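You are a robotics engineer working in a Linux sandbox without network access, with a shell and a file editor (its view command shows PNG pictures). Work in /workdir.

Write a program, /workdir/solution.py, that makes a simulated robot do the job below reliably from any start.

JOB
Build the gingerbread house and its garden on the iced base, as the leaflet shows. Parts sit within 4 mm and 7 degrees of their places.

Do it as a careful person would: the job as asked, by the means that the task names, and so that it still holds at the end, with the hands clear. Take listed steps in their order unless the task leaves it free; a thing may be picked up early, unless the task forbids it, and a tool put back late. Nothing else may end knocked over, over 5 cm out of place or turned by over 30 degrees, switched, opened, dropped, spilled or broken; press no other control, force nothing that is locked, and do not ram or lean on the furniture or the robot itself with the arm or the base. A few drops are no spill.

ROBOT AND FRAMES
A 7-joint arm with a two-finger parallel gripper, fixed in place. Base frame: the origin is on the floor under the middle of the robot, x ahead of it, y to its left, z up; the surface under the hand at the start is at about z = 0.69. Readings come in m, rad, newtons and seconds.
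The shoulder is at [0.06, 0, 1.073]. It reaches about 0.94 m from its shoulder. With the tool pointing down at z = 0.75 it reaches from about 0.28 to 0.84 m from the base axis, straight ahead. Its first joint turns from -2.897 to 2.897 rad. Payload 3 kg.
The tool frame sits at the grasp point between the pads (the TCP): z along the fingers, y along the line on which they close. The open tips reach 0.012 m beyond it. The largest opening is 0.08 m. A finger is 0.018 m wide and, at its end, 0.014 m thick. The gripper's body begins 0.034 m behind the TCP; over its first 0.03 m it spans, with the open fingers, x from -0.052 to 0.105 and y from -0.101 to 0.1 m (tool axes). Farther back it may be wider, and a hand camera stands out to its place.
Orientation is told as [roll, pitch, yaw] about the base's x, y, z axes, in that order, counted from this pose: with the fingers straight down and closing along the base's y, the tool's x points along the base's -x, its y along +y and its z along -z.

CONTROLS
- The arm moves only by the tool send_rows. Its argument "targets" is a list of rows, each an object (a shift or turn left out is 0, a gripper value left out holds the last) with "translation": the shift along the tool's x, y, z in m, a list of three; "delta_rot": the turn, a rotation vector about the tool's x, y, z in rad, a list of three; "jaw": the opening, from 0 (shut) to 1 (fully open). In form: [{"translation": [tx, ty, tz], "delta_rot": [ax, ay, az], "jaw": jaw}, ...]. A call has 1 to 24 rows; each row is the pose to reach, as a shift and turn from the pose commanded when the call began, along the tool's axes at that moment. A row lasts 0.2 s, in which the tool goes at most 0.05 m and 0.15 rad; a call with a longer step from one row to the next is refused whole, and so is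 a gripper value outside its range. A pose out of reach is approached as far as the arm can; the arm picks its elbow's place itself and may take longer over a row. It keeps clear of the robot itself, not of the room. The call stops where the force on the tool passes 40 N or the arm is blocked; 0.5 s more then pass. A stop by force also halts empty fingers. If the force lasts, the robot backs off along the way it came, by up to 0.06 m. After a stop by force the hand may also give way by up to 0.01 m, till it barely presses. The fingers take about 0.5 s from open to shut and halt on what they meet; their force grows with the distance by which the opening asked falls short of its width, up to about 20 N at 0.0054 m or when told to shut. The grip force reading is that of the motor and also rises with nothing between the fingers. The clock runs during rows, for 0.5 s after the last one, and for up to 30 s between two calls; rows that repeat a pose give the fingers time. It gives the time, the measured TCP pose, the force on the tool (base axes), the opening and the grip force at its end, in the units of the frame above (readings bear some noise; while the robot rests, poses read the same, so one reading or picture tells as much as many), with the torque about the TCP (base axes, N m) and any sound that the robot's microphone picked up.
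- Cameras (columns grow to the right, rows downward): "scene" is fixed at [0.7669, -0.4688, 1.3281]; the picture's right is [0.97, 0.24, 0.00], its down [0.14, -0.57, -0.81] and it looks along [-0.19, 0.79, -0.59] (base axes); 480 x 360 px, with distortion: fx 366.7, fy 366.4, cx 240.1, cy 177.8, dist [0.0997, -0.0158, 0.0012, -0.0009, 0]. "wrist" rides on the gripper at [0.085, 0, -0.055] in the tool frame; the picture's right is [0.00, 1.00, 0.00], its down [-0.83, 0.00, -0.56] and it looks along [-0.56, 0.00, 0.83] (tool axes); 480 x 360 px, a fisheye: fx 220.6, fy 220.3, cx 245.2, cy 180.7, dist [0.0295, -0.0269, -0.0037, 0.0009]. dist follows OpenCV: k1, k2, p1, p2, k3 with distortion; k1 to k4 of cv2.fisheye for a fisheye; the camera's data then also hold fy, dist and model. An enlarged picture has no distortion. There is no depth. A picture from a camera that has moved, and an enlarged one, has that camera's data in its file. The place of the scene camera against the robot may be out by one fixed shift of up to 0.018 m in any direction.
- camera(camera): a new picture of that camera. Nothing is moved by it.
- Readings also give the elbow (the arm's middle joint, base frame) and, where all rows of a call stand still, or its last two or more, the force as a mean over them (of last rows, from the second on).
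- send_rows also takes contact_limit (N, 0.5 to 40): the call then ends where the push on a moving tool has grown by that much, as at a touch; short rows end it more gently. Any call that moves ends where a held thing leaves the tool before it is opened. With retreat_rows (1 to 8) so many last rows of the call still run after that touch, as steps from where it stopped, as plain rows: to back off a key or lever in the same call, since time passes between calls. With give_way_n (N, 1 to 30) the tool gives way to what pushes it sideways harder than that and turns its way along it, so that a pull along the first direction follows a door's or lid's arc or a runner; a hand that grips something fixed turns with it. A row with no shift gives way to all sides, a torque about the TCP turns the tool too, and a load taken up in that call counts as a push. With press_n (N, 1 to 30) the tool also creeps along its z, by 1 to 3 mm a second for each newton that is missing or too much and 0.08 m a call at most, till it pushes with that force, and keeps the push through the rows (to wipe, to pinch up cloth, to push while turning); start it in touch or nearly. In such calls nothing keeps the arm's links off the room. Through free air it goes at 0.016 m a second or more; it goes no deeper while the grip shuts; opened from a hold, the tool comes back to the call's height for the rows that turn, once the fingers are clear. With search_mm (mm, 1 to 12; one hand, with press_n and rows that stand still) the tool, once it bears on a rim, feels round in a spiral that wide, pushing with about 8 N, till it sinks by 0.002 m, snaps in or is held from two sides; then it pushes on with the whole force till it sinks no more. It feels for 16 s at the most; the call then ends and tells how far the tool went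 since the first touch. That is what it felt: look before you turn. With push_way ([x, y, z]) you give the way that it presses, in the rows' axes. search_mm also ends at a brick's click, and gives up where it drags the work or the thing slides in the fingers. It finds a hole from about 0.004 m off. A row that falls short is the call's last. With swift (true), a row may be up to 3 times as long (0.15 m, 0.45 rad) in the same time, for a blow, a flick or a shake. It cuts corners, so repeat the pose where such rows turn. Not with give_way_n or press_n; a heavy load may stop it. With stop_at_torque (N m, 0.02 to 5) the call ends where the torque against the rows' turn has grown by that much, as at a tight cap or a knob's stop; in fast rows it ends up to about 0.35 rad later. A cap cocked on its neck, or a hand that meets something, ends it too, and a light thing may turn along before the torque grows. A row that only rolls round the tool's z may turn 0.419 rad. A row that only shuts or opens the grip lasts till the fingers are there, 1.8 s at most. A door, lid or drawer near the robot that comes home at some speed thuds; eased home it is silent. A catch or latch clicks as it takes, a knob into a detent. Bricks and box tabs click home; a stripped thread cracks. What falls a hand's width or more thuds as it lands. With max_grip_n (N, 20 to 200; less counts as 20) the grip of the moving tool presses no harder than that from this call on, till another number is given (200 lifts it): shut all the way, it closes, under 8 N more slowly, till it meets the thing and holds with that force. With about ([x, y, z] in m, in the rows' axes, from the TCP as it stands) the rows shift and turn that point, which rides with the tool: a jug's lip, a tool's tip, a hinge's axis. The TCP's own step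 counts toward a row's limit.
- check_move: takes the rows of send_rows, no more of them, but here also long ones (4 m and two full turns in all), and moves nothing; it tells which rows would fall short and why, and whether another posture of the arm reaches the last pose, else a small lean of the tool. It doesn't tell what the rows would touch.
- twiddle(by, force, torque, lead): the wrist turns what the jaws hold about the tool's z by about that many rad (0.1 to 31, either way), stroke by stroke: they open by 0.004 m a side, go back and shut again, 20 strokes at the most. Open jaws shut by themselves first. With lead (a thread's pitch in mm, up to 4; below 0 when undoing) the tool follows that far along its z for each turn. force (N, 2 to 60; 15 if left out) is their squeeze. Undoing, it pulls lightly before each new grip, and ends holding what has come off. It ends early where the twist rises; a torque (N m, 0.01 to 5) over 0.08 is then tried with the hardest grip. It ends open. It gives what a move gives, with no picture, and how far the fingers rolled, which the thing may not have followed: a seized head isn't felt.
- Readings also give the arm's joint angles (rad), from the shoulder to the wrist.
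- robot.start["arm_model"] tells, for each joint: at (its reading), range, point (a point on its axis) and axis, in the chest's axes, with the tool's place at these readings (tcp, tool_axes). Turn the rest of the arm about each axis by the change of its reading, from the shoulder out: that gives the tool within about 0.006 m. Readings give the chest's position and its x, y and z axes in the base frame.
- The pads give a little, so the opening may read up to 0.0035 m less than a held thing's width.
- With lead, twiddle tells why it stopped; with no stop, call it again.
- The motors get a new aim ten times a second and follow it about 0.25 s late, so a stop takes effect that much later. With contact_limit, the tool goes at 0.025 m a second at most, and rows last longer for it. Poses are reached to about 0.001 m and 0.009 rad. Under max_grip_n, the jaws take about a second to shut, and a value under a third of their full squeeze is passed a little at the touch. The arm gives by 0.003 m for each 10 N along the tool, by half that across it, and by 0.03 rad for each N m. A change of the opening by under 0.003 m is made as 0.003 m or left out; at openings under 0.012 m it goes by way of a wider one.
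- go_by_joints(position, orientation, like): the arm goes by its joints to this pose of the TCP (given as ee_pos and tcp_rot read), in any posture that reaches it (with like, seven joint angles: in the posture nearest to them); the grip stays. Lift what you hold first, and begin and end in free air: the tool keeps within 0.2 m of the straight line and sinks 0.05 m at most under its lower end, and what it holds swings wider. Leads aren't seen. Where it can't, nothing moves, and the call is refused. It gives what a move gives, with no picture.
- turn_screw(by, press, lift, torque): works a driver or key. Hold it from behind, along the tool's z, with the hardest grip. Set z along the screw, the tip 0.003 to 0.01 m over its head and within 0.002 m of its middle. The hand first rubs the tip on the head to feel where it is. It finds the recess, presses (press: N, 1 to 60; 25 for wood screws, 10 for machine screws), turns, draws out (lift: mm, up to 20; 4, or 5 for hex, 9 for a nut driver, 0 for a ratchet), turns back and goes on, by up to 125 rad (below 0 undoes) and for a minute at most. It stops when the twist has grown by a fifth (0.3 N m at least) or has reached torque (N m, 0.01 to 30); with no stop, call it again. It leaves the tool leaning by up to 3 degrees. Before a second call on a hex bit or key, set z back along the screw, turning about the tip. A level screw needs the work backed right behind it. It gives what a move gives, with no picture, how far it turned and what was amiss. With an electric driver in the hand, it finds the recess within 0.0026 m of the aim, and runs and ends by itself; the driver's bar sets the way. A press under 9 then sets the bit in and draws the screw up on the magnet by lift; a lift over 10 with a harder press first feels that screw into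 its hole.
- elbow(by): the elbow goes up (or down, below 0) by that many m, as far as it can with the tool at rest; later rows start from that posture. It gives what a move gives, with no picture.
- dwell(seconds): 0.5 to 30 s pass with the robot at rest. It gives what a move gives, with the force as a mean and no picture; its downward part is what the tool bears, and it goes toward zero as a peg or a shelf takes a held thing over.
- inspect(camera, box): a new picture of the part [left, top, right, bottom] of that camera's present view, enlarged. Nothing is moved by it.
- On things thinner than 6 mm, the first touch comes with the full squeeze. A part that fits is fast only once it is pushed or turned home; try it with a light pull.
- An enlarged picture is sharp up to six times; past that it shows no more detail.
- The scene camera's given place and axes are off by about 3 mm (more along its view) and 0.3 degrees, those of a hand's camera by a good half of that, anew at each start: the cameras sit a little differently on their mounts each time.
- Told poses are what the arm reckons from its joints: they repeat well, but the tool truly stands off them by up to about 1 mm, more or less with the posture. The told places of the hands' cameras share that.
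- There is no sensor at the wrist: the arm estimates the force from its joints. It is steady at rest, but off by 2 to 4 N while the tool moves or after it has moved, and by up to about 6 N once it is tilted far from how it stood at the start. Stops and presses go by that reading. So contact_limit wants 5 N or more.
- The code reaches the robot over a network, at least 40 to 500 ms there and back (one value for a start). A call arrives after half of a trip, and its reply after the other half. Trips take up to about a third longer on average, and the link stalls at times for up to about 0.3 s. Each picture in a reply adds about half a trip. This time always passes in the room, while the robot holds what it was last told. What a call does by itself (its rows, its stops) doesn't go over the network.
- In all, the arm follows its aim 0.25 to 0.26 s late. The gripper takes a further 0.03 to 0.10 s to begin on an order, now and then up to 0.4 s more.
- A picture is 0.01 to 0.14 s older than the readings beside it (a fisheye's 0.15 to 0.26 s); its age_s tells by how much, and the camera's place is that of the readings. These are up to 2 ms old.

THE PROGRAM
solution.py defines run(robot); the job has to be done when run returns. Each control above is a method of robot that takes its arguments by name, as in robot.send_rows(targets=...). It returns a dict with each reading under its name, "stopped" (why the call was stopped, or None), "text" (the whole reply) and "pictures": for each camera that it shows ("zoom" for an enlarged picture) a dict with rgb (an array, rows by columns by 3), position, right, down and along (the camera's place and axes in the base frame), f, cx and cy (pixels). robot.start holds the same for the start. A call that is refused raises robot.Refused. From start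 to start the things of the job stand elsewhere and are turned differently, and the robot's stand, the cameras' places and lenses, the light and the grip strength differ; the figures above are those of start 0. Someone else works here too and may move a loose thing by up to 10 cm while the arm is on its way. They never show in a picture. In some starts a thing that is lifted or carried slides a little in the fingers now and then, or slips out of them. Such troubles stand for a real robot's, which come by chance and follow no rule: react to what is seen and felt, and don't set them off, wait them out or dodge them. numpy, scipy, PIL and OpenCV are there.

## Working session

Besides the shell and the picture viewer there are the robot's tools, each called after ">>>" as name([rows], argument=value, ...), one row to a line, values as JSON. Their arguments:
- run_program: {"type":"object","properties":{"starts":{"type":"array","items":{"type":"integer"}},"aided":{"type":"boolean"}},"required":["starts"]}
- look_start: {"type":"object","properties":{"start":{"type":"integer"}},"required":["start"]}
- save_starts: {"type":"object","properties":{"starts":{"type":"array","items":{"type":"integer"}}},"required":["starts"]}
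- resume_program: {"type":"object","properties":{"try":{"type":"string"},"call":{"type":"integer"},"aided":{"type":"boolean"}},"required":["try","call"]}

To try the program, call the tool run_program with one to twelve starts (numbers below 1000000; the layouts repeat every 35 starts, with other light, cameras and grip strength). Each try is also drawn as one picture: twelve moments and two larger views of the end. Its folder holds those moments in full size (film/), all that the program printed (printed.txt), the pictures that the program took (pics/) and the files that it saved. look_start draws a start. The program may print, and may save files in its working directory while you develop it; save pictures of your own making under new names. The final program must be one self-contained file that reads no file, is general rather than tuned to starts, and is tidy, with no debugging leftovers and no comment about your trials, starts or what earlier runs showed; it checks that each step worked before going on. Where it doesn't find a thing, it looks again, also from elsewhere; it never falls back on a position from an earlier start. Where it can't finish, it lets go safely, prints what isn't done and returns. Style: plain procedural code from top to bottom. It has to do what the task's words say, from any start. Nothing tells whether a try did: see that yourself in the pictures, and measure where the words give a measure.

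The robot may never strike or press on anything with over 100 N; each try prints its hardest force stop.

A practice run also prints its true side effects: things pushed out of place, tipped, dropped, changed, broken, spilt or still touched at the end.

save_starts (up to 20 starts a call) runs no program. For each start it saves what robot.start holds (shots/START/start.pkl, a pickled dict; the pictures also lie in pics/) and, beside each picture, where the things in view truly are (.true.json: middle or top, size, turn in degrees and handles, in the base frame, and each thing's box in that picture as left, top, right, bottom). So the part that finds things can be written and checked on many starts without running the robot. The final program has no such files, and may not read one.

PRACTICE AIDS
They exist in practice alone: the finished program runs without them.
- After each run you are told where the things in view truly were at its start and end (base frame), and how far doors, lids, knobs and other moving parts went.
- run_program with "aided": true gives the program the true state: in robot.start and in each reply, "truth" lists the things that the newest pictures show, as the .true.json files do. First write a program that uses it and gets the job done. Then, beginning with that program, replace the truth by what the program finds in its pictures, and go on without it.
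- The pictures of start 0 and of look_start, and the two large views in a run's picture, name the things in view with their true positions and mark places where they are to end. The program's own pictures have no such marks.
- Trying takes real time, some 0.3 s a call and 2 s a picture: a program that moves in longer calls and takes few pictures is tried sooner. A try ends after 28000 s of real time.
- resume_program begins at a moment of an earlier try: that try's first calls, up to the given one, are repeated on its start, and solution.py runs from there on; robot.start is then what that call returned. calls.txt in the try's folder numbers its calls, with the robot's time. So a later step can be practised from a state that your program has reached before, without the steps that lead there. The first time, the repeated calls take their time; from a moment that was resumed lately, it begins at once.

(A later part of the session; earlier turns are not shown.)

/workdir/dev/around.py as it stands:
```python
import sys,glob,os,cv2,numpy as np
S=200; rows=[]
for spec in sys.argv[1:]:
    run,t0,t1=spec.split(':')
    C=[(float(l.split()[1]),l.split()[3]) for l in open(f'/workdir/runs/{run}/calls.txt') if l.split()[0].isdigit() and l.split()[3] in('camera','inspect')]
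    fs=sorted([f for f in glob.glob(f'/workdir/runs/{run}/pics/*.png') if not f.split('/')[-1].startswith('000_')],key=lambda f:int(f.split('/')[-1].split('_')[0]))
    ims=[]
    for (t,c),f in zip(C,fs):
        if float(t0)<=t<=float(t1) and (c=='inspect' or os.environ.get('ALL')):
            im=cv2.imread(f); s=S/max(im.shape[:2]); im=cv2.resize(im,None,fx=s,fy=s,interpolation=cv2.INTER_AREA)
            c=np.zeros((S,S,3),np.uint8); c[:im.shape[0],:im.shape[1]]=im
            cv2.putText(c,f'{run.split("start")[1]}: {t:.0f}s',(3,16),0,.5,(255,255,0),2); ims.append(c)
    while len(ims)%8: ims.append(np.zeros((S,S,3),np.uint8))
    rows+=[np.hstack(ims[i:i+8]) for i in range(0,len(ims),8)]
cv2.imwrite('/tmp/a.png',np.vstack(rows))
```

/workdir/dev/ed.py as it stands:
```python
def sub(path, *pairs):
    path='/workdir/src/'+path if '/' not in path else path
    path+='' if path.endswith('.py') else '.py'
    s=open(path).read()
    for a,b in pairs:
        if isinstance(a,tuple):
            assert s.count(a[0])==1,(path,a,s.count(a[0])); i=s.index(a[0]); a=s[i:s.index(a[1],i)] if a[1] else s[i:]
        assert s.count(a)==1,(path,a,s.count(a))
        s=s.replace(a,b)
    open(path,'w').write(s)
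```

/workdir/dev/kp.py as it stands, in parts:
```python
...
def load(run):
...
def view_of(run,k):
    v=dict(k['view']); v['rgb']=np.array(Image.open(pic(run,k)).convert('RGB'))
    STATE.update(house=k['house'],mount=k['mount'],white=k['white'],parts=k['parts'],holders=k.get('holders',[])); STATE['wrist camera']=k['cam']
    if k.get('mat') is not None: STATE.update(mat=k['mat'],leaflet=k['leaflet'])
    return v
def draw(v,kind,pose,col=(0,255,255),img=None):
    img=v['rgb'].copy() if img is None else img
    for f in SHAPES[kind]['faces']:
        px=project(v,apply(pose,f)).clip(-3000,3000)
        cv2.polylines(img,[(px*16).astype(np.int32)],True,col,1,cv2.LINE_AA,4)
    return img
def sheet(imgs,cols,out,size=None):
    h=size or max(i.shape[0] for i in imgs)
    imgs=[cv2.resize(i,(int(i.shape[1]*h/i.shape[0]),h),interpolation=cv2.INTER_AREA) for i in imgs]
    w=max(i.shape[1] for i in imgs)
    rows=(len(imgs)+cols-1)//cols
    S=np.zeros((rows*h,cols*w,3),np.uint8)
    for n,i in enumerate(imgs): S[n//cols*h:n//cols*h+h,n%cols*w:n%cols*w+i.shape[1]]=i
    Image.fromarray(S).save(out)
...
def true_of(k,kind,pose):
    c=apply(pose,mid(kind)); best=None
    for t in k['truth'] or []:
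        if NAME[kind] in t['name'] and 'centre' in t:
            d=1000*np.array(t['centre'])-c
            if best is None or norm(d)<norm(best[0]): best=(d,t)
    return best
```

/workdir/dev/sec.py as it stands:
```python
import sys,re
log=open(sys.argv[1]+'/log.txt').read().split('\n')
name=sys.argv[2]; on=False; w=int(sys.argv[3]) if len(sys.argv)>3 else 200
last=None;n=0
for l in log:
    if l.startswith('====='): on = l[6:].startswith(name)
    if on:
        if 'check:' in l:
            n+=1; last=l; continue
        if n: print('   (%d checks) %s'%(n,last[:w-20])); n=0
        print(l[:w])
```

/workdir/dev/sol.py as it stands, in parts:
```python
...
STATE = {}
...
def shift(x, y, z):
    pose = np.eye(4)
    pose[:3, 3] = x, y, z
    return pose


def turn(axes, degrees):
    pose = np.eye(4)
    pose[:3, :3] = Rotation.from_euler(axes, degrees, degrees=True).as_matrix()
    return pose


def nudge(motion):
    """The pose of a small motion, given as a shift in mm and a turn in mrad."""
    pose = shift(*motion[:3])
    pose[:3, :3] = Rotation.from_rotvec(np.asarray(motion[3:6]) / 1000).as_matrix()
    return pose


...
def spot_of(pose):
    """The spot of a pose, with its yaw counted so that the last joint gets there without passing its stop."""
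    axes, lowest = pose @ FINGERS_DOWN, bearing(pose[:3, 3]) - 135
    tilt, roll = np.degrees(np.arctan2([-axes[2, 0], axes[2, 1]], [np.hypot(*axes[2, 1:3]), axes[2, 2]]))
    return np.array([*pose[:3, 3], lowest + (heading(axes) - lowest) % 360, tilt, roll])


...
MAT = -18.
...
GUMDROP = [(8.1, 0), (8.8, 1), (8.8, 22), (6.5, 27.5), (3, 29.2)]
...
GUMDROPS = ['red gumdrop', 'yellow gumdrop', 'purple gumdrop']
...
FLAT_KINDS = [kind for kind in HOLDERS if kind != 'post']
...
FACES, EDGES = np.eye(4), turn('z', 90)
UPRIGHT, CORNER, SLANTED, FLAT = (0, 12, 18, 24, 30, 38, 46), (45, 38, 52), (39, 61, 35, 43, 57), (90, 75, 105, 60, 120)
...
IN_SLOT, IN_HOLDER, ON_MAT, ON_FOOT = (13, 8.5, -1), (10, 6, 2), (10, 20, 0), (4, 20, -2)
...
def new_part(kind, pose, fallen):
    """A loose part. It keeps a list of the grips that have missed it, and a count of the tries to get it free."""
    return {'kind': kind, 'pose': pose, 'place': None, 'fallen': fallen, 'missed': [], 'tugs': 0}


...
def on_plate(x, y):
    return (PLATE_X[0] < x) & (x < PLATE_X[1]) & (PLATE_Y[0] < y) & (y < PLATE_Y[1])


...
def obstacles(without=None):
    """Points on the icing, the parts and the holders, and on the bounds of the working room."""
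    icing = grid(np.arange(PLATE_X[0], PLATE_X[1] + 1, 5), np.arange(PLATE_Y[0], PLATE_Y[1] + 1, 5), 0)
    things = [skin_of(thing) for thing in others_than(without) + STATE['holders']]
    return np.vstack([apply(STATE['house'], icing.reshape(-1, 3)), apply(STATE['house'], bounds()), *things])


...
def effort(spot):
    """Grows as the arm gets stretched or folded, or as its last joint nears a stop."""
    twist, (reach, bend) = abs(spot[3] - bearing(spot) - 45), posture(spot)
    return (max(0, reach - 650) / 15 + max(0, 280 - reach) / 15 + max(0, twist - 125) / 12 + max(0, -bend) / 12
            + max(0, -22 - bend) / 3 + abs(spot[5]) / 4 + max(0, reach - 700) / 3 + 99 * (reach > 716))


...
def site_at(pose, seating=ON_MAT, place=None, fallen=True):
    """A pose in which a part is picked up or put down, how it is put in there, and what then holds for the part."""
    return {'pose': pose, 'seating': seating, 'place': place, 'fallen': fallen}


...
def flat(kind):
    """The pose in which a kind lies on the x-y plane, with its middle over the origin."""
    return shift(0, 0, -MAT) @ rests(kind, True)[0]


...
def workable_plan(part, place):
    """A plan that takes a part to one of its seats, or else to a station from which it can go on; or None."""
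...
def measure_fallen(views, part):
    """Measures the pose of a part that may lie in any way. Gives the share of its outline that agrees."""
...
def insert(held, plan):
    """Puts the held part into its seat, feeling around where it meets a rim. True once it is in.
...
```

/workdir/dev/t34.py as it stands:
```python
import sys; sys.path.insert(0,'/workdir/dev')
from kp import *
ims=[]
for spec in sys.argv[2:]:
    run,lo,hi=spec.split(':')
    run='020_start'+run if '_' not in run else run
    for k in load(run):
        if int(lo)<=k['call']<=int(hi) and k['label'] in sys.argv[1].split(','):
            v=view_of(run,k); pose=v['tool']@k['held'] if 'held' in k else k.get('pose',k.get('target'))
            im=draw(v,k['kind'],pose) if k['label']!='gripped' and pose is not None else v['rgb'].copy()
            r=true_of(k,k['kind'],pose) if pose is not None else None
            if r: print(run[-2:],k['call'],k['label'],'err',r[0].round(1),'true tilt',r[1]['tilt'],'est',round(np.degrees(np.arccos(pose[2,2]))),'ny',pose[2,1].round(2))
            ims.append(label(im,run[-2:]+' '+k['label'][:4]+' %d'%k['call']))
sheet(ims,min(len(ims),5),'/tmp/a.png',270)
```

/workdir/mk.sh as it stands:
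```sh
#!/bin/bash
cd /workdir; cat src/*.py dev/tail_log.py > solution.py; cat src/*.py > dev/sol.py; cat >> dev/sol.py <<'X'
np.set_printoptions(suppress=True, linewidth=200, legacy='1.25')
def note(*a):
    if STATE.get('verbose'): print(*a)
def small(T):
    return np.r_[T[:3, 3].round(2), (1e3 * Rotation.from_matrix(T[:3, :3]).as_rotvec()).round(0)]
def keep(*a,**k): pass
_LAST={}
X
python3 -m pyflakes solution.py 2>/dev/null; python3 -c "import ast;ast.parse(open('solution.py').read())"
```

```bash
cd /workdir; for r in runs/01[2-9]* runs/02[0-8]*; do [ -f $r/log.txt ] && awk -v r=$r '/^=====/{s=$2" "$3" "$4} /^grip/{g=$0} /held thing left/{print r, s, "|", $1,$5,$6}' $r/log.txt; done | cut -c6-120; echo; for r in runs/01[2-9]* runs/02[0-8]*; do [ -f $r/log.txt ] && awk '/^=====/{s=$0; sub(/^===== /,"",s); sub(/ [0-9].*/,"",s)} /^grip/{print s}' $r/log.txt; done | sed -E 's/(left|right|heart|window|red|yellow|purple) //' | sort | uniq -c
```

```text
012_start0 right wall 0 | #219 row 9:
012_start0 right wall 0 | carried in row
012_start0 right wall 0 | stopped the held
014_start1 door 0 227.2 | #193 row 16:
015_start12 right roof panel | #390 row 5:
015_start6 red gumdrop 0 | #448 row 7:
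016_start17 left roof panel | #547 row 5:
016_start17 red gumdrop 0 | #815 row 13:
016_start17 yellow gumdrop 1 | #1025 row 11:
017_start53 right tree top | #385 row 8:
017_start53 right tree top | #432 row 3:
017_start53 right tree top | #459 row 3:
017_start53 right tree top | #519 row 3:
019_start51 door 0 341.7 | #256 row 9:
019_start53 heart gable 0 | #75 row 10:
020_start76 left tree foot | #495 row 7:
020_start76 left tree top | #1684 row 4:
020_start76 right tree top | #2193 row 16:
021_start106 left roof panel | #494 row 3:
021_start111 ridge stick 0 | #540 row 8:
021_start111 red gumdrop 0 | #677 row 13:
022_start106  | #217 row 1:
022_start106  | #246 row 1:
023_start143 right post 0 | #420 row 5:
023_start144 right post 0 | #423 row 4:
028_start181 heart gable 0 | #76 row 9:
028_start181 window gable 4 | #1631 row 4:
028_start184 left roof panel | #269 row 1:
028_start193 heart gable 0 | #78 row 7:
028_start193 right post 0 | #1587 row 12:

     18 
     98 door
    157 fence
    197 gable
    254 gumdrop
    149 post
     73 ridge stick
    155 roof panel
    176 tree foot
    166 tree top
    203 wall
```

```bash
cd /workdir; sed -i 's/np.arccos(pose\[2,2\])/np.arccos(min(1,pose[2,2]))/' dev/t34.py; python3 dev/sec.py runs/028_start190 'right fence' 170 | grep -v "^unw\|checks)" | head -36; echo; python3 dev/sec.py runs/028_start193 'yellow gumdrop' 170 | grep -v "^unw\|checks)\|^base\|^carried" | head -42
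```

```text
===== right fence 0 933.1
plan 1 1.4 [10.   8.6] 6 [ 0.  0. 31.] [258. 434. 732. 135. -12.   0.] [552. 128. 737. 135. -12.   0.] final
look 1 [0.92] [-1.38 -0.62  0.   -0.    0.   -4.  ]
plan 1 1.0 [10.   8.6] 6 [ 0.  0. 31.] [257. 434. 732. 135. -12.   0.] [552. 128. 737. 135. -12.   0.] final
there 0.94 123
grip [ 0.12  0.24  0.58  2.   -3.    0.  ] 5.1000000000000005 [0.565, 0.63, 0.426, 2.426, -0.34, 0.106, -1.107]
DROPPED in row 8
LOST 961.2 [ -80. -115.  122.]
===== right fence 1 965.2
fence [0.52, 0.42, 0.36, 0.29, 0.29, 0.21, 0.2, 0.16]
found [[-0.99  0.04 -0.1 ]] [-175. -111.    9.]
===== right fence 2 992.8
look 4 [0.46, 0.88, 0.89, 0.88, 0.54, 0.53, 0.44, 0.87, 0.67]
pinch 2.8 7 [389. 301. 746. 130.  -0.   0.] [[6.2, -0.0, 8.0], [-0.1, 1.0, -0.1]]
there 0.89 140
grip [ 0.02 -0.07  0.03  2.   -5.   -3.  ] 4.6 [0.775, 0.466, -0.019, 2.517, 0.093, 0.159, -1.606]
  #716 send_rows: stopped in row 23: the force on the tool changed by as much  {}
SET ASIDE [ 180. -159.   26.] 25 4.6
===== right fence 3 1062.1
look 4 [0.63, 0.91, 0.29, 0.28, 0.19, 0.73, 0.18, 0.15, 0.31]
pinch 1.3 6 [596.  27. 732. 130.  -0.   0.] [[0.1, 0.0, 12.0], [-0.0, 1.0, -0.0]]
there 0.93 137
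grip [-0.4   0.49  0.07 -4.    0.   -3.  ] 4.6 [0.038, 0.63, 0.009, 2.203, -0.023, 0.311, -2.204]
  #751 send_rows: stopped in row 23: the force on the tool changed by as much  {}
SET ASIDE [ 180. -161.   13.] 22 4.6
===== right fence 4 1125.1
look 4 [0.91, 0.91, 0.52, 0.65, 0.24, 0.25, 0.57, 0.35, 0.12]
pinch 1.3 6 [586.  34. 732. 130.  -0.   0.] [[0.1, 0.0, 12.0], [-0.0, 1.0, -0.0]]
there 0.93 133
grip [ 0.24  0.03 -0.33  1.    0.    3.  ] 4.6 [0.042, 0.616, 0.017, 2.236, -0.033, 0.29, -2.178]
  #783 send_rows: stopped in row 23: the force on the tool changed by as much  {}
SET ASIDE [ 181. -160.   13.] 22 4.6
===== right fence 5 1185.5
look 4 [0.87, 0.9, 0.7, 0.54, 0.24, 0.29, 0.59, 0.36, 0.69]
pinch 1.3 6 [587.  34. 732. 130.  -0.   0.] [[0.1, -0.0, 12.0], [0.0, 1.0, 0.0]]
there 0.92 140

===== yellow gumdrop 0 700.4
plan 2 12.3 [6.8 6.7] 17 [-4.  0. 24.] [187. 359. 725. 185. -24.   0.] [435. 209. 730.  45. -24.  -0.] final
look 1 [0.98] [  0.07  -0.33   0.     0.     0.   -20.  ]
plan 1 11.6 [7.4 6.7] 17 [-4.  0. 24.] [187. 359. 725. 184. -24.   0.] [435. 209. 730.  45. -24.  -0.] final
there 0.76 105
grip [-0.07 -0.52 -0.32  5.   -2.    5.  ] 16.6 [0.197, 0.703, 0.712, 2.55, -0.412, 0.363, -1.944]
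DROPPED in row 14
LOST 756.5 [-104. -120.  116.]
===== yellow gumdrop 1 767.3
yellow gumdrop [0.82, 0.79, 0.77, 0.59, 0.56, 0.47]
found [[-0.05  0.02  1.  ]] [-175. -132.  -12.]
===== yellow gumdrop 2 789.6
look 4 [0.96, 0.41, 0.41, 0.42, 0.38, 0.41, 0.41, 0.48, 0.38]
plan 1 11.4 [9.7 6.2] 17 [-4.  0. 22.] [288. 303. 730. 144. -24.  -0.] [435. 209. 728.  45. -24.  -0.] final
there 0.54 114
grip [-0.62 -0.21 -0.43  2.   -0.    0.  ] 16.6 [1.126, 0.466, -0.213, 2.532, 1.311, 0.534, -2.845]
lower (0, 0) [0.2 0.3 6.9] False [-0.9, 3.4, 2.1] 16.6
stands 2 0.99 112 5.5
===== yellow gumdrop 3 878.0
look 4 [0.86, 0.82, 0.64, 0.65, 0.62, 0.6, 0.37, 0.4, 0.63]
found [[ 0. -0.  1.]] [  0. -91.  -8.]
===== yellow gumdrop 4 901.4
look 4 [0.93, 0.94, 0.88, 0.83, 0.7, 0.77, 0.51, 0.38, 0.65]
plan 1 18.0 [9.2 9.5] 17 [-7.  0. 29.] [435. 205. 740.  75. -35.   0.] [436. 205. 735.  75. -35.  -0.] final
there 0.78 57
grip [0.14 0.49 0.78 1.   3.   4.  ] 16.6 [0.836, 0.499, -0.356, 2.494, 2.039, 0.641, -2.726]
lower (0, 0) [-0.3  0.1  8. ] False [0.6, 1.6, 1.7] 16.6
stands 2 0.99 105 5.3
===== yellow gumdrop 5 977.5
look 4 [0.98, 0.95, 0.76, 0.84, 0.78, 0.47, 0.47, 0.42, 0.46]
found [[ 0. -0.  1.]] [  0. -90.  -8.]
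===== yellow gumdrop 6 1000.7
look 4 [0.95, 0.95, 0.94, 0.92, 0.93, 0.95, 0.93, 0.9, 0.9]
plan 1 18.9 [7.9 9.7] 17 [-4.  0. 27.] [436. 208. 738.  67. -30.   0.] [436. 208. 733.  60. -30.  -0.] final
there 0.82 61
grip [ 0.   -0.14  0.22 -2.    2.    0.  ] 16.6 [0.817, 0.496, -0.278, 2.463, 2.112, 0.48, -2.649]
lower (0, 0) [-0.3  0.2  6.9] False [0.4, 3.2, 1.0] 16.6
stands 2 0.99 123 5.6
===== yellow gumdrop 7 1074.5
look 4 [0.95, 0.81, 0.84, 0.79, 0.77, 0.61, 0.52, 0.79, 0.44]
found [[ 0. -0.  1.]] [ -0. -90.  -8.]
===== yellow gumdrop 8 1097.8
```

```bash
cd /workdir; python3 dev/sec.py runs/028_start200 'ridge stick' 170 | grep -v "^unw\|checks)\|^base\|^carried" | head -24; echo; python3 dev/sec.py runs/028_start200 'yellow gumdrop' 170 | grep -v "^unw\|checks)\|^base\|^carried" | head -50; python3 dev/sec.py runs/028_start200 'red gumdrop' 170 | grep -v "^unw\|checks)\|^base\|^carried" | head -20
```

```text
===== ridge stick 0 535.0
plan 1 2.2 [7.9 8.9] 12 [ 0.  0. 16.] [ 309. -261.  718.   90.    0.   -0.] [ 499. -260.  839.   -0.   -0.   -0.] final
look 1 [0.73] [-0.37  0.48 -0.   -0.   -0.   -4.  ]
plan 1 1.7 [7.9 8.9] 12 [ 0.  0. 16.] [ 309. -260.  718.   90.    0.   -0.] [ 499. -260.  839.   -0.   -0.   -0.] final
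there 0.85 326
grip [-0.67 -0.34  0.2  -4.   -3.   -1.  ] 10.7 [-0.595, 0.508, -0.002, 2.635, 1.025, 0.003, -3.187]
DROPPED in row 14
LOST 563.9 [ -1. -16. 167.]
===== ridge stick 1 567.8
look 4 [0.4, 0.21, 0.52, 0.16, 0.27, 0.14, 0.17, 0.14, 0.19]
ridge stick []
ridge stick []
ridge stick []
RESULT ridge stick dropped False

===== yellow gumdrop 0 769.2
plan 1 7.3 [6.6 6.2] 17 [ 0.  0. 24.] [491. 137. 726. 100. -30.  -0.] [ 409. -259.  731.   15.  -30.   -0.] final
look 1 [0.98] [-0.15 -1.1   0.    0.    0.   25.  ]
plan 1 7.0 [9.7 6.2] 17 [ 0.  0. 24.] [490. 137. 726. 116. -30.  -0.] [ 409. -259.  731.   15.  -30.   -0.] final
there 0.78 105
grip [ 0.27  0.25  0.65 -3.    0.   -4.  ] 16.6 [-0.791, 0.885, 0.792, 2.361, -0.382, 0.424, -1.784]
DROPPED in row 18
LOST 816.3 [  1. -90.  90.]
===== yellow gumdrop 1 827.2
look 4 [0.0, 0.42, 0.0, 0.45, 0.0, 0.26, 0.56, 0.35, 0.2]
yellow gumdrop [0.95, 0.91, 0.74, 0.58, 0.57, 0.55]
found [[0.02 0.99 0.11]] [-191. -106.  -11.]
===== yellow gumdrop 2 875.2
look 4 [0.99, 0.99, 0.99, 0.99, 0.99, 0.99, 0.99, 0.99, 0.97]
no plan 0
stops [19.5, 19.5, 21.2, 22.3, 23.5, 20.8, 21.0, 21.4, 28.3, 19.1, 19.7, 21.1]
plan 1 22.9 [6.5 6.8] 29 [ 0. -6. 15.] [389. -83. 717. 155.  -0.  -0.] [ 339. -550.  716.   90.    0.   -0.] STATION (10, 20, 0)
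plan 1 13.4 [5.1 6.8] 17 [ 7.  0. 25.] [ 328. -549.  718.   -0.  -29.   -0.] [ 403. -263.  732. -150.   61.    0.] final
there 0.92 117
grip [-0.02  0.01  0.32  4.   -4.   -4.  ] 27.799999999999997 [-0.269, 0.48, 0.08, 2.784, 0.272, -0.122, -3.173]
  #639 send_rows: stopped in row 11: the force on the tool changed by as much  {}
lower (0, 0) [-0.4  0.5  0.9] True [-0.2, -0.4, 3.5] 27.799999999999997
===== yellow gumdrop 3 950.7
look 4 [1.0, 1.0, 1.0, 1.0, 1.0, 1.0, 1.0, 1.0]
plan 1 12.9 [5.2 6.8] 17 [ 7.  0. 25.] [ 328. -548.  718.    0.  -29.    0.] [ 403. -263.  732. -150.   61.    0.] final
there 0.8 109
grip [ 1.03 -0.46 -0.48 -4.    3.   -2.  ] 16.400000000000002 [-1.255, 0.796, 0.108, 1.915, 1.044, 0.452, -2.149]
  #679 send_rows: stopped in row 7: the force on the tool changed by as much a {}
lower (0, 0) [-1.3  0.3 24.4] True [-1.1, -1.3, 5.5] 16.400000000000002
  #686 send_rows: stopped in row 3: the force on the tool changed by as much a {}
lower (0, -6) [-6.4 -0.4 13. ] True [-1.0, -1.0, 5.8] 16.400000000000002
  #693 send_rows: stopped in row 7: the force on the tool changed by as much a {}
lower (0.0, 0) [ 0.6 -0.  12.2] True [-1.1, -0.9, 5.9] 16.400000000000002
  #700 send_rows: stopped in row 6: the force on the tool changed by as much a {}
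lower (-1.1, 0) [-0.2  1.5 12.8] True [0.9, -2.2, 3.5] 16.400000000000002
  #703 send_rows: stopped in row 5: the force on the tool changed by as much a {}
lower (1.1, 0) [ 0.2 -1.3 12.4] True [-0.3, 0.0, 3.2] 16.400000000000002
  #707 send_rows: stopped in row 6: the force on the tool changed by as much a {}
lower (-0.55, -1) [-0.9 -0.4 12.9] True [0.2, -0.5, 4.5] 16.400000000000002
  #710 send_rows: stopped in row 5: the force on the tool changed by as much a {}
lower (-0.55, 1) [ 1.2  0.4 12.3] True [-1.7, -1.6, 4.4] 16.400000000000002
  #714 send_rows: stopped in row 5: the force on the tool changed by as much a {}
lower (0.55, -1) [-0.3 -0.9 12.4] True [-1.2, -0.7, 4.3] 16.400000000000002
  #718 send_rows: stopped in row 6: the force on the tool changed by as much a {}
lower (0.55, 1) [ 1.4 -1.  12.3] True [-1.7, 0.2, 4.1] 16.400000000000002
  #725 send_rows: stopped in row 5: the force on the tool changed by as much a {}
lower (-1.6500000000000001, -1) [-1.   2.  12.8] True [-0.7, -2.4, 5.3] 16.400000000000002
  #732 send_rows: stopped in row 6: the force on the tool changed by as much a {}
lower (-1.6500000000000001, 1) [ 0.6  0.8 12.4] True [-1.2, -2.1, 5.1] 16.400000000000002
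  #737 send_rows: stopped in row 5: the force on the tool changed by as much a {}
===== red gumdrop 0 705.0
plan 1 3.2 [9.7 6.2] 17 [ 0.  0. 22.] [ 309. -370.  724.   24.  -12.   -0.] [ 434. -165.  729.  -90.  -12.    0.] final
look 1 [0.94] [-0.06  0.38 -0.    0.    0.   55.  ]
plan 1 3.0 [9.7 6.2] 17 [ 0.  0. 22.] [ 309. -369.  724.   12.  -12.   -0.] [ 434. -165.  729.  -90.  -12.    0.] final
there 0.98 127
grip [ 0.27 -0.18  0.77  1.    0.   -7.  ] 16.9 [-1.333, 0.574, 0.346, 2.501, 0.471, 0.031, -1.738]
lower (0, 0) [ 0.1 -0.9  6.7] False [0.6, 0.1, 2.4] 16.9
stands 2 0.96 121 0.7
RESULT red gumdrop plain True
```

```bash
cd /workdir; ALL=1 python3 dev/around.py 028_start200:560:610 028_start200:985:1010 028_start193:795:812 028_start193:880:900 028_start190:1065:1080
```

```text
(no output)
```

View /tmp/a.png

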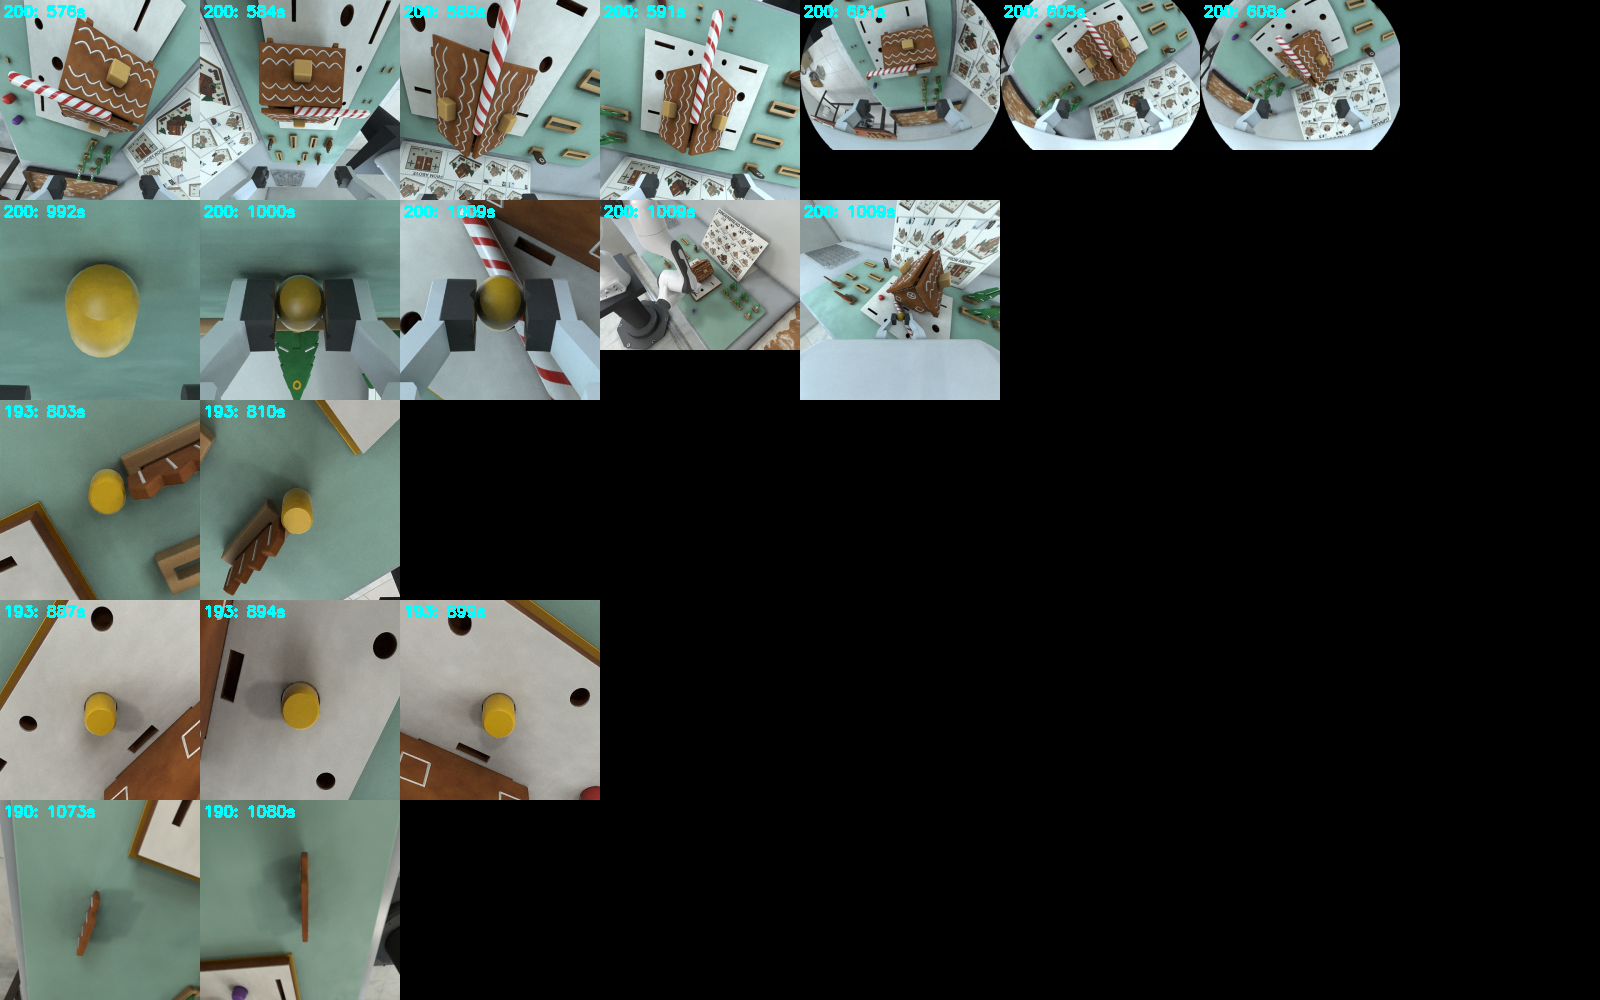

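```bash
cd /workdir; cat > dev/t63.py <<'EOF'
import sys,os; sys.path.insert(0,'/workdir/dev')
from kp import *
import sol
def groups(run,kind):
    K=[k for k in load(run) if k['label']=='look' and k['fallen'] and kind in k['kind']]
    G={}
    for k in K: G.setdefault(k['call'],[]).append(k)
    return list(G.values())
if __name__=='__main__':
  ims=[]
  for run in sys.argv[2:]:
    for g in groups(run,sys.argv[1])[:int(os.environ.get('N',3))]:
        views=[view_of(run,k) for k in g]; k=g[0]
        part=new_part(k['kind'],k['pose'],True)
        STATE['parts']=[p for p in STATE['parts'] if not (p['kind']==k['kind'] and np.allclose(p['pose'],k['pose']))]
        STATE['verbose']=1
        s=measure_fallen(views,part)
        r=true_of(k,k['kind'],part['pose'])
        print(run,k['call'],k['kind'],round(s,2),(inv(STATE['house'])@part['pose'])[:3,3].round(),part['pose'][2,:3].round(2),r and (r[0].round(1),r[1]['tilt']))
        ims+=[draw(v,k['kind'],part['pose']) for v in views[:2]]
  sheet(ims,6,'/tmp/a.png',260)
EOF
cd dev; python3 - <<'EOF'
from ed import sub
sub('g_job',
("""    part['pose'], share = best[:2] if best[1] > max(share + .04, .6) else (pose, share)
""","""    enough = .45 if part['kind'] == 'ridge stick' else .6
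    part['pose'], share = best[:2] if best[1] > max(share + .04, enough) else (pose, share)
"""),
('''    """Takes a fallen part that is measured to rest nearly level on the mat or the icing to rest just so."""
''','''    """Takes a fallen part that is measured to rest nearly level on the mat or the icing to rest just so.

    A gumdrop that stands on its head has the outline of an upright one that hovers a little.
    """
'''),
("""        part['pose'] = shift(0, 0, -above * (abs(above) < 3.5)) @ part['pose']
""","""        part['pose'] = shift(0, 0, -above * (abs(above) < 3.5)) @ part['pose']
    if part['kind'] in GUMDROPS and part['pose'][2, 2] > .99:
        x, y, z = (inv(STATE['house']) @ part['pose'])[:3, 3]
        above = z - (MAT if not on_plate(x, y) else -13 * (z < -3))
        if 3.5 < above < 8:
            part['pose'] = part['pose'] @ shift(0, 0, GUMDROP[-1][1] - above) @ turn('x', 180)
"""),
('''    """Lowers a held part, tilted as it is, onto a free patch where it can be picked up anew."""
    here, points, hand = spot_of(STATE['aim']), obstacles(part), STATE['aim']
''','''    """Lowers a held part onto a free patch to be picked up anew. A flat one that isn't upright is to fall flat."""
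    here, points, hand = spot_of(STATE['aim']), obstacles(part), STATE['aim']
    _, face, top = (hand @ held)[:3, :3].T
    if part['kind'] in FLAT_KINDS and top[2] < .9:
        hand = nudge([0, 0, 0, *np.cross(face, (0, 0, np.copysign(350, face[2])))]) @ hand
'''),
)
EOF
cd ..; ./mk.sh; grep -n "def on_plate" -A3 src/*.py; N=2 python3 dev/t63.py stick 028_start200 028_start190 028_start198 028_start195 021_start111
```

```text
src/d_base.py:19:def on_plate(x, y):
src/d_base.py-20-    return (PLATE_X[0] < x) & (x < PLATE_X[1]) & (PLATE_Y[0] < y) & (y < PLATE_Y[1])
src/d_base.py-21-
src/d_base.py-22-
look 4 [0.4, 0.21, 0.52, 0.16, 0.27, 0.14, 0.17, 0.14, 0.19]
028_start200 421 ridge stick 0.52 [ -0. -36. 104.] [-0. -0.  1.] None
look 4 [0.78, 0.79, 0.8, 0.77, 0.78, 0.8, 0.8, 0.79, 0.79]
028_start190 378 ridge stick 0.78 [   0. -190.  -20.] [0. 0. 1.] None
look 4 [0.74, 0.73, 0.76, 0.68, 0.67, 0.72, 0.73, 0.79, 0.78]
028_start198 476 ridge stick 0.79 [ -22. -119.   -2.] [0. 0. 1.] None
look 4 [0.78, 0.79, 0.73, 0.71, 0.73, 0.73, 0.74, 0.67, 0.72]
028_start198 512 ridge stick 0.78 [ 190. -117.  -20.] [0. 0. 1.] None
look 4 [0.81, 0.81, 0.81, 0.8, 0.82, 0.81, 0.83, 0.82, 0.79]
028_start195 512 ridge stick 0.81 [  -2. -171.  -20.] [-0.  0.  1.] None
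look 4 [0.73, 0.74, 0.71, 0.73, 0.73, 0.73, 0.74, 0.73, 0.72]
021_start111 578 ridge stick 0.73 [  -0. -151.  -20.] [-0.  0.  1.] None
look 4 [0.77, 0.84, 0.83, 0.83, 0.83, 0.82, 0.83, 0.83, 0.83]
021_start111 602 ridge stick 0.84 [   6. -159.  -20.] [-0.  0.  1.] None
```

View /tmp/a.png

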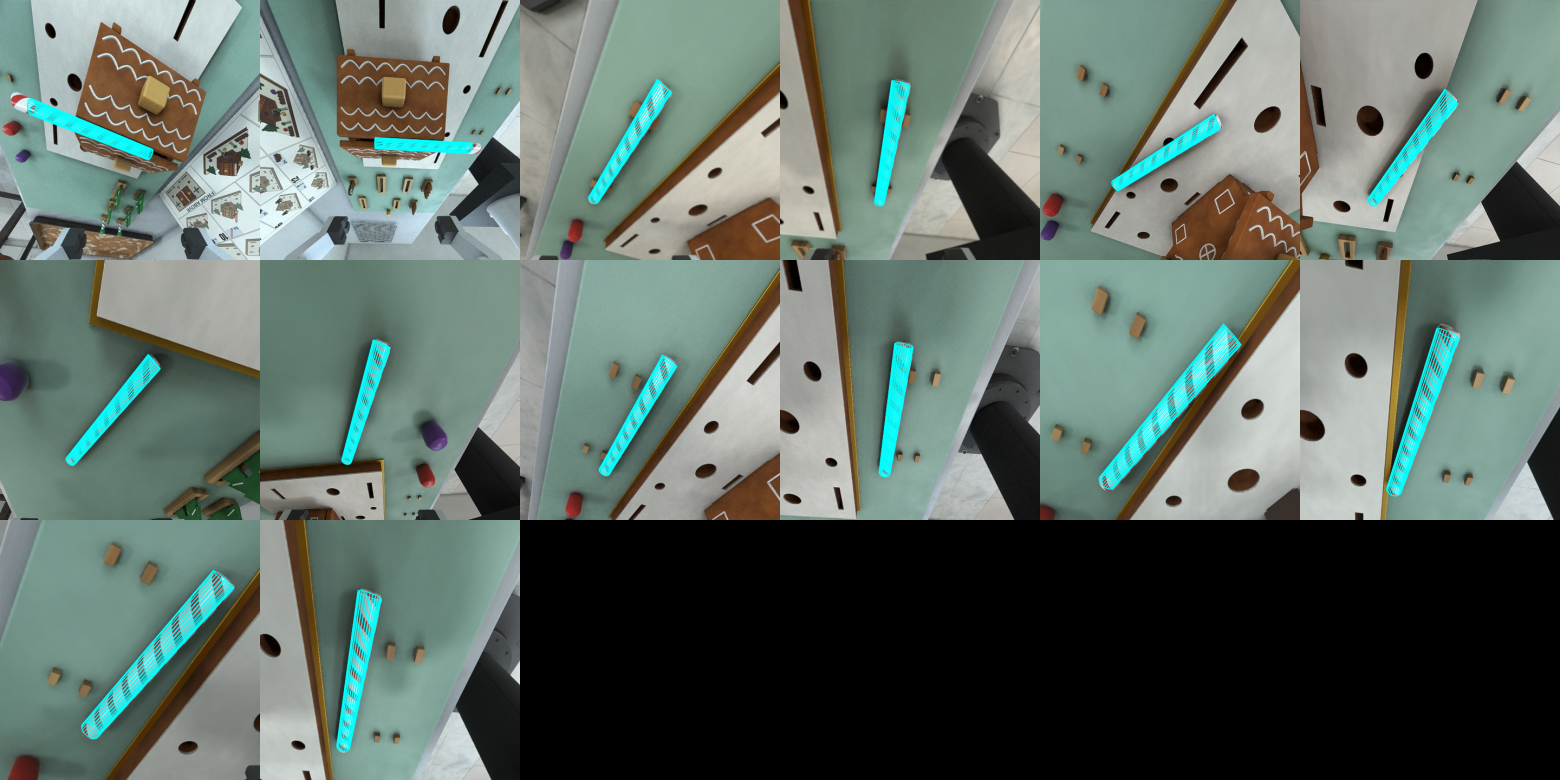

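```bash
cd /workdir; N=4 timeout 550 python3 dev/t63.py gumdrop 028_start193 028_start176 028_start178 028_start184 028_start187 028_start195 021_start111 2>&1 | grep -v "^look"
```

```text
028_start193 609 yellow gumdrop 0.96 [-174. -132.   11.] [ 0. -0. -1.] (array([-0.1,  0. ,  0.2]), 180)
028_start193 660 yellow gumdrop 0.86 [  0. -91.  16.] [ 0. -0. -1.] (array([0.7, 1.1, 0. ]), 180)
028_start193 676 yellow gumdrop 0.93 [ -0. -91.  16.] [ 0. -0. -1.] (array([1. , 0.8, 0. ]), 180)
028_start193 727 yellow gumdrop 0.98 [  0. -90.  16.] [ 0. -0. -1.] (array([0. , 0.8, 0. ]), 180)
028_start176 482 purple gumdrop 0.0 [ 95. -65. -13.] [-0.  0.  1.] None
028_start176 514 purple gumdrop 0.93 [ 123. -154.   -9.] [0. 1. 0.] (array([-0.5,  0. ,  0.8]), 90)
028_start176 545 purple gumdrop 0.92 [ 123. -155.   -9.] [-0.  1.  0.] (array([-0.5,  0.1,  0.8]), 90)
028_start176 571 purple gumdrop 0.94 [ 123. -154.   -9.] [-0.  1.  0.] (array([-0.5,  0.1,  0.8]), 90)
028_start178 454 red gumdrop 0.92 [ 154. -148.   -7.] [0.   0.34 0.94] (array([  3.5,   3.5, -10.2]), 0)
028_start178 467 red gumdrop 0.82 [ 157. -146.  -18.] [0. 0. 1.] (array([-0.2, -0.9,  0.4]), 0)
028_start178 589 purple gumdrop 0.86 [ 170. -185.  -18.] [-0.  0.  1.] (array([-0.2,  0.1,  0.4]), 0)
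028_start184 475 red gumdrop 0.93 [   4. -127.    0.] [-0.  0.  1.] (array([-0.5, -0.3, -0.5]), 0)
028_start184 612 purple gumdrop 0.9 [ 170. -184.  -18.] [-0.  0.  1.] (array([-0.7, -0.2, -0.5]), 0)
028_start187 526 red gumdrop 0.85 [ 111. -190.  -18.] [-0.  0.  1.] (array([-0.4, -0.2, -1.1]), 0)
028_start195 585 red gumdrop 0.91 [-95. -65. -13.] [0. 0. 1.] (array([ 0.7,  1. , -0.3]), 0)
028_start195 653 yellow gumdrop 1.0 [199. -81.  -9.] [-0.  1.  0.] (array([0.3, 0.2, 0.7]), 90)
028_start195 694 yellow gumdrop 0.98 [-295.   30.   -9.] [ 0.  1. -0.] (array([ 0.7, -0.4,  0.7]), 90)
021_start111 696 red gumdrop 0.17 [-96. -65. -31.] [-0.  0.  1.] (array([ 56.9, -85. ,  25. ]), 68)
021_start111 728 red gumdrop 0.93 [ -4. -97.   3.] [0.   0.9  0.43] (array([ 1.3, -0.6, -0.3]), 68)
```

```bash
cd /workdir; cat dev/t55.py; python3 dev/sec.py runs/028_start181 'heart gable' 150 | grep -v "^unw\|checks)" | tail -22
```

```text
from t44 import *
import random
idx=[i for i in range(len(D)) if D[i]['truth']['tilt']>4 and M[i][1]>.45 and D[i]['truth']['tilt']<170]
for i in idx[int(sys.argv[1])::int(sys.argv[2])]:
    d,part,place=prep(i); t0=time.time(); o=[]
    if place is None: continue
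    P=inv(STATE['house'])@part['pose']; c=apply(P,mid(d['kind']))
    pl=workable_plan(part,place); t1=time.time()
    if pl is None:
        o='pinch' if workable_pinch(part) else 'NOPINCH'; t2=time.time(); o+=' %.0fs '%(t2-t1)+('drag' if workable_drag(part) is not None else 'NODRAG')+' %.0fs'%(time.time()-t2)
    else:
        A,B=spot_of(pl['source']@pl['grasp']),spot_of(pl['pose']@pl['spin']@pl['grasp'])
        o='w%d t%d r%d>%d %s c%.0f'%(pl['width'],A[4],A[5],B[4],'F' if pl['place'] is not None else {ON_MAT:'mat',ON_FOOT:'stand',IN_HOLDER:'holder'}[pl['seating']],pl['cost'])
    print(i,d['kind'],c.round(),'%.0fs'%(t1-t0),o,flush=True)
===== heart gable 11 749.4
look 4 [0.94, 0.94, 0.16, 0.23, 0.15, 0.18, 0.05, 0.17, 0.24]
pinch 22.6 67 [ 582.  181.  737. -110.   40.    0.] [[0.0, 14.0, 1.1], [-1.0, -0.0, -0.0]]
there 0.88 310
grip [ 0.18  0.14  0.16  4.   -0.    0.  ] 65.60000000000001 [0.106, 0.663, 0.171, 2.128, 1.672, 0.471, 0.555]
  #391 send_rows: stopped in row 24: the force on the tool changed by as much  {}
SET ASIDE [43. -8. 17.] 8 65.60000000000001
===== heart gable 12 838.1
look 4 [0.88, 0.88, 0.13, 0.4, 0.24, 0.2, 0.25, 0.2, 0.24]
pinch 15.5 67 [561. 204. 737. -20.  40.  -0.] [[0.0, 13.9, 1.3], [-1.0, -0.0, -0.0]]
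there 0.83 316
grip [ 0.5   0.29  0.85  5.   -2.   -0.  ] 65.8 [0.253, 0.852, 0.019, 1.693, 0.386, 1.222, 0.367]
  #426 send_rows: stopped in row 24: the force on the tool changed by as much  {}
SET ASIDE [ 43. -10.  17.] 8 65.8
===== heart gable 13 915.6
look 4 [0.87, 0.86, 0.17, 0.17, 0.24, 0.25, 0.17, 0.35, 0.12]
pinch 15.7 67 [561. 203. 737. -20.  40.  -0.] [[0.0, 13.9, 1.3], [-1.0, -0.0, -0.0]]
there 0.79 344
grip [ 0.43 -0.26 -0.36  1.    2.   -7.  ] 65.60000000000001 [0.25, 0.848, 0.016, 1.696, 0.393, 1.223, 0.351]
  #460 send_rows: stopped in row 24: the force on the tool changed by as much  {}
SET ASIDE [43. -8. 18.] 8 65.8
RESULT heart gable plain False
```

```bash
cd /workdir/dev; cp -r ../src src_028; cat t44.py | head -30; python3 - <<'EOF'
from ed import sub
sub('b_model',
("""    'gable': [(8, FACES, (92, 96, 100), (0,), UPRIGHT)],
""","""    'gable': [(8, FACES, (92, 96, 100), (0,), UPRIGHT), (67, EDGES, (6.2,), (), (63, 65, 61))],
"""))
sub('f_plan',
("""    if kind in FLAT_KINDS and part['pose'][2, 2] < .9:
""","""            if holder['for'] == kind == 'gable' and part['pose'][2, 2] < .9:
                yield site_at(holder['pose'] @ shift(0, 0, 10) @ turn('z', 90), ON_FOOT)
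    if kind in FLAT_KINDS and part['pose'][2, 2] < .9:
"""),
('''    """Yields the sites at which a part stands upright: its place, the empty holders that take it, free patches."""
''','''    """Yields the sites at which a part stands upright: its place, the empty holders that take it, free patches.

    A gable that is held by its tab can only be stood across a holder, where the fingers find room below it.
    """
'''))
EOF
cd ..; ./mk.sh; cat > dev/t64.py <<'EOF'
import sys,os,time; sys.path.insert(0,'/workdir/dev')
from kp import *
import sol
sol.reachable=lambda *s: all(effort(x)<30 for x in s)
NAMES={ON_MAT:'mat',ON_FOOT:'stand',IN_HOLDER:'holder'}
def show(part,place):
    t0=time.time(); pl=workable_plan(part,place)
    if pl is None: return None,'none %.0fs'%(time.time()-t0)
    A,B=spot_of(pl['source']@pl['grasp']),spot_of(pl['pose']@pl['spin']@pl['grasp'])
    return pl,'w%d %s > %s %s c%.0f room %s %.0fs'%(pl['width'],A[3:].round(),B[3:].round(),'F' if pl['place'] is not None else NAMES[pl['seating']],pl['cost'],np.round(pl['room'],1),time.time()-t0)
def chain(part,place):
    for _ in range(4):
        pl,o=show(part,place); print('    ',o,flush=True)
        if pl is None or pl['place'] is not None: return
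        part['pose']=pl['pose']@pl['spin']
def setup(run,kind,n=0):
    k=[k for k in load(run) if k['label']=='look' and k['kind']==kind][n]; view_of(run,k)
    STATE['aim']=k['view']['tool']; STATE['reading']={'width':.08}
    part=min([p for p in STATE['parts'] if p['kind']==kind],key=lambda p:norm(p['pose']-k['pose']))
    part['fallen']=True; return part
if sys.argv[1]=='gum':
    for xyz in ((-174,-132,11),(0,-90,16),(170,-184,11),(30,-120,29)):
        part=setup('028_start193','yellow gumdrop'); part['pose']=STATE['house']@shift(*xyz)@turn('x',180); print(xyz); chain(part,shift(0,-90,-13))
else:
    rng=np.random.default_rng(0)
    for run in sys.argv[2:]:
        for yaw,face in ((0,90),(0,-90),(70,90),(110,-90)):
            part=setup(run,'gable'); part['pose']=STATE['house']@shift(0,-35,3.5)@turn('z',yaw)@turn('x',face)@shift(0,0,-55); print(run,yaw,face); chain(part,shift(0,45,-13))
EOF
(timeout 500 python3 dev/t64.py gum > /tmp/g.txt 2>&1 &); timeout 500 python3 dev/t64.py gable 028_start176 028_start181 028_start184 028_start195; cat /tmp/g.txt
```

```text
from kp import *
import sol,time
from est import setup,err
sol.reachable=lambda *spots: all(posture(s)[1]>-36 and 240<posture(s)[0]<717 for s in spots)
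D=pickle.load(open('/tmp/fallen_sel.pkl','rb'))
M={**pickle.load(open('/tmp/meas0.pkl','rb')),**pickle.load(open('/tmp/meas1.pkl','rb'))}
def prep(i):
    d=D[i]; views,part=setup(d); part['pose']=M[i][0]; part['missed']=[]; part['tugs']=0; part['fallen']=True
    STATE['aim']=pose_of([450,100,950,0,0,0])
    if not any(p is part for p in STATE['parts']): STATE['parts']=STATE['parts']+[part]
    taken=[p['place'] for p in STATE['parts'] if p['place'] is not None]
    free=[pl for _,k,pl in STEPS if k==d['kind'] and not any(np.allclose(pl,t) for t in taken)]
    return d,part,free[0] if free else None
if __name__=='__main__':
  idx=[i for i in range(len(D)) if D[i]['truth']['tilt']>4 and M[i][1]>.45 and D[i]['truth']['tilt']<170]
  for i in idx[int(sys.argv[1])::2]:
    d,part,place=prep(i); t0=time.time(); o=[]
    if place is None: continue
    P=inv(STATE['house'])@part['pose']; c=apply(P,mid(d['kind']))
    pl=workable_plan(part,place)
    if pl is None:
        sp=workable_drag(part); o='NOTHING' if sp is None else 'drag'
    else:
        A,B=spot_of(pl['source']@pl['grasp']),spot_of(pl['pose']@pl['spin']@pl['grasp'])
        o='w%d t%d r%d>%d %s'%(pl['width'],A[4],A[5],B[4],'F' if pl['place'] is not None else ('mat' if pl['seating']==ON_MAT else 'holder'))
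    print(i,d['run'][:3],d['run'][9:],d['kind'],c.round(),'up',P[2,:3].round(2),o,'%.0fs'%(time.time()-t0),flush=True)
028_start176 0 90
     none 1s
028_start176 0 -90
     none 1s
028_start176 70 90
     none 1s
028_start176 110 -90
     none 1s
028_start181 0 90
     none 1s
028_start181 0 -90
     none 1s
028_start181 70 90
     none 1s
028_start181 110 -90
     none 1s
028_start184 0 90
     none 0s
028_start184 0 -90
     none 0s
028_start184 70 90
     none 0s
028_start184 110 -90
     none 0s
028_start195 0 90
     none 0s
028_start195 0 -90
     none 0s
028_start195 70 90
     none 0s
028_start195 110 -90
     none 0s
(-174, -132, 11)
     w17 [270.  61.   0.] > [ 90. -29.  -0.] mat c46 room [5.8 5.6] 5s
     w17 [90. 51. -0.] > [ 75. -39.  -0.] F c18 room [4.5 6.2] 1s
```

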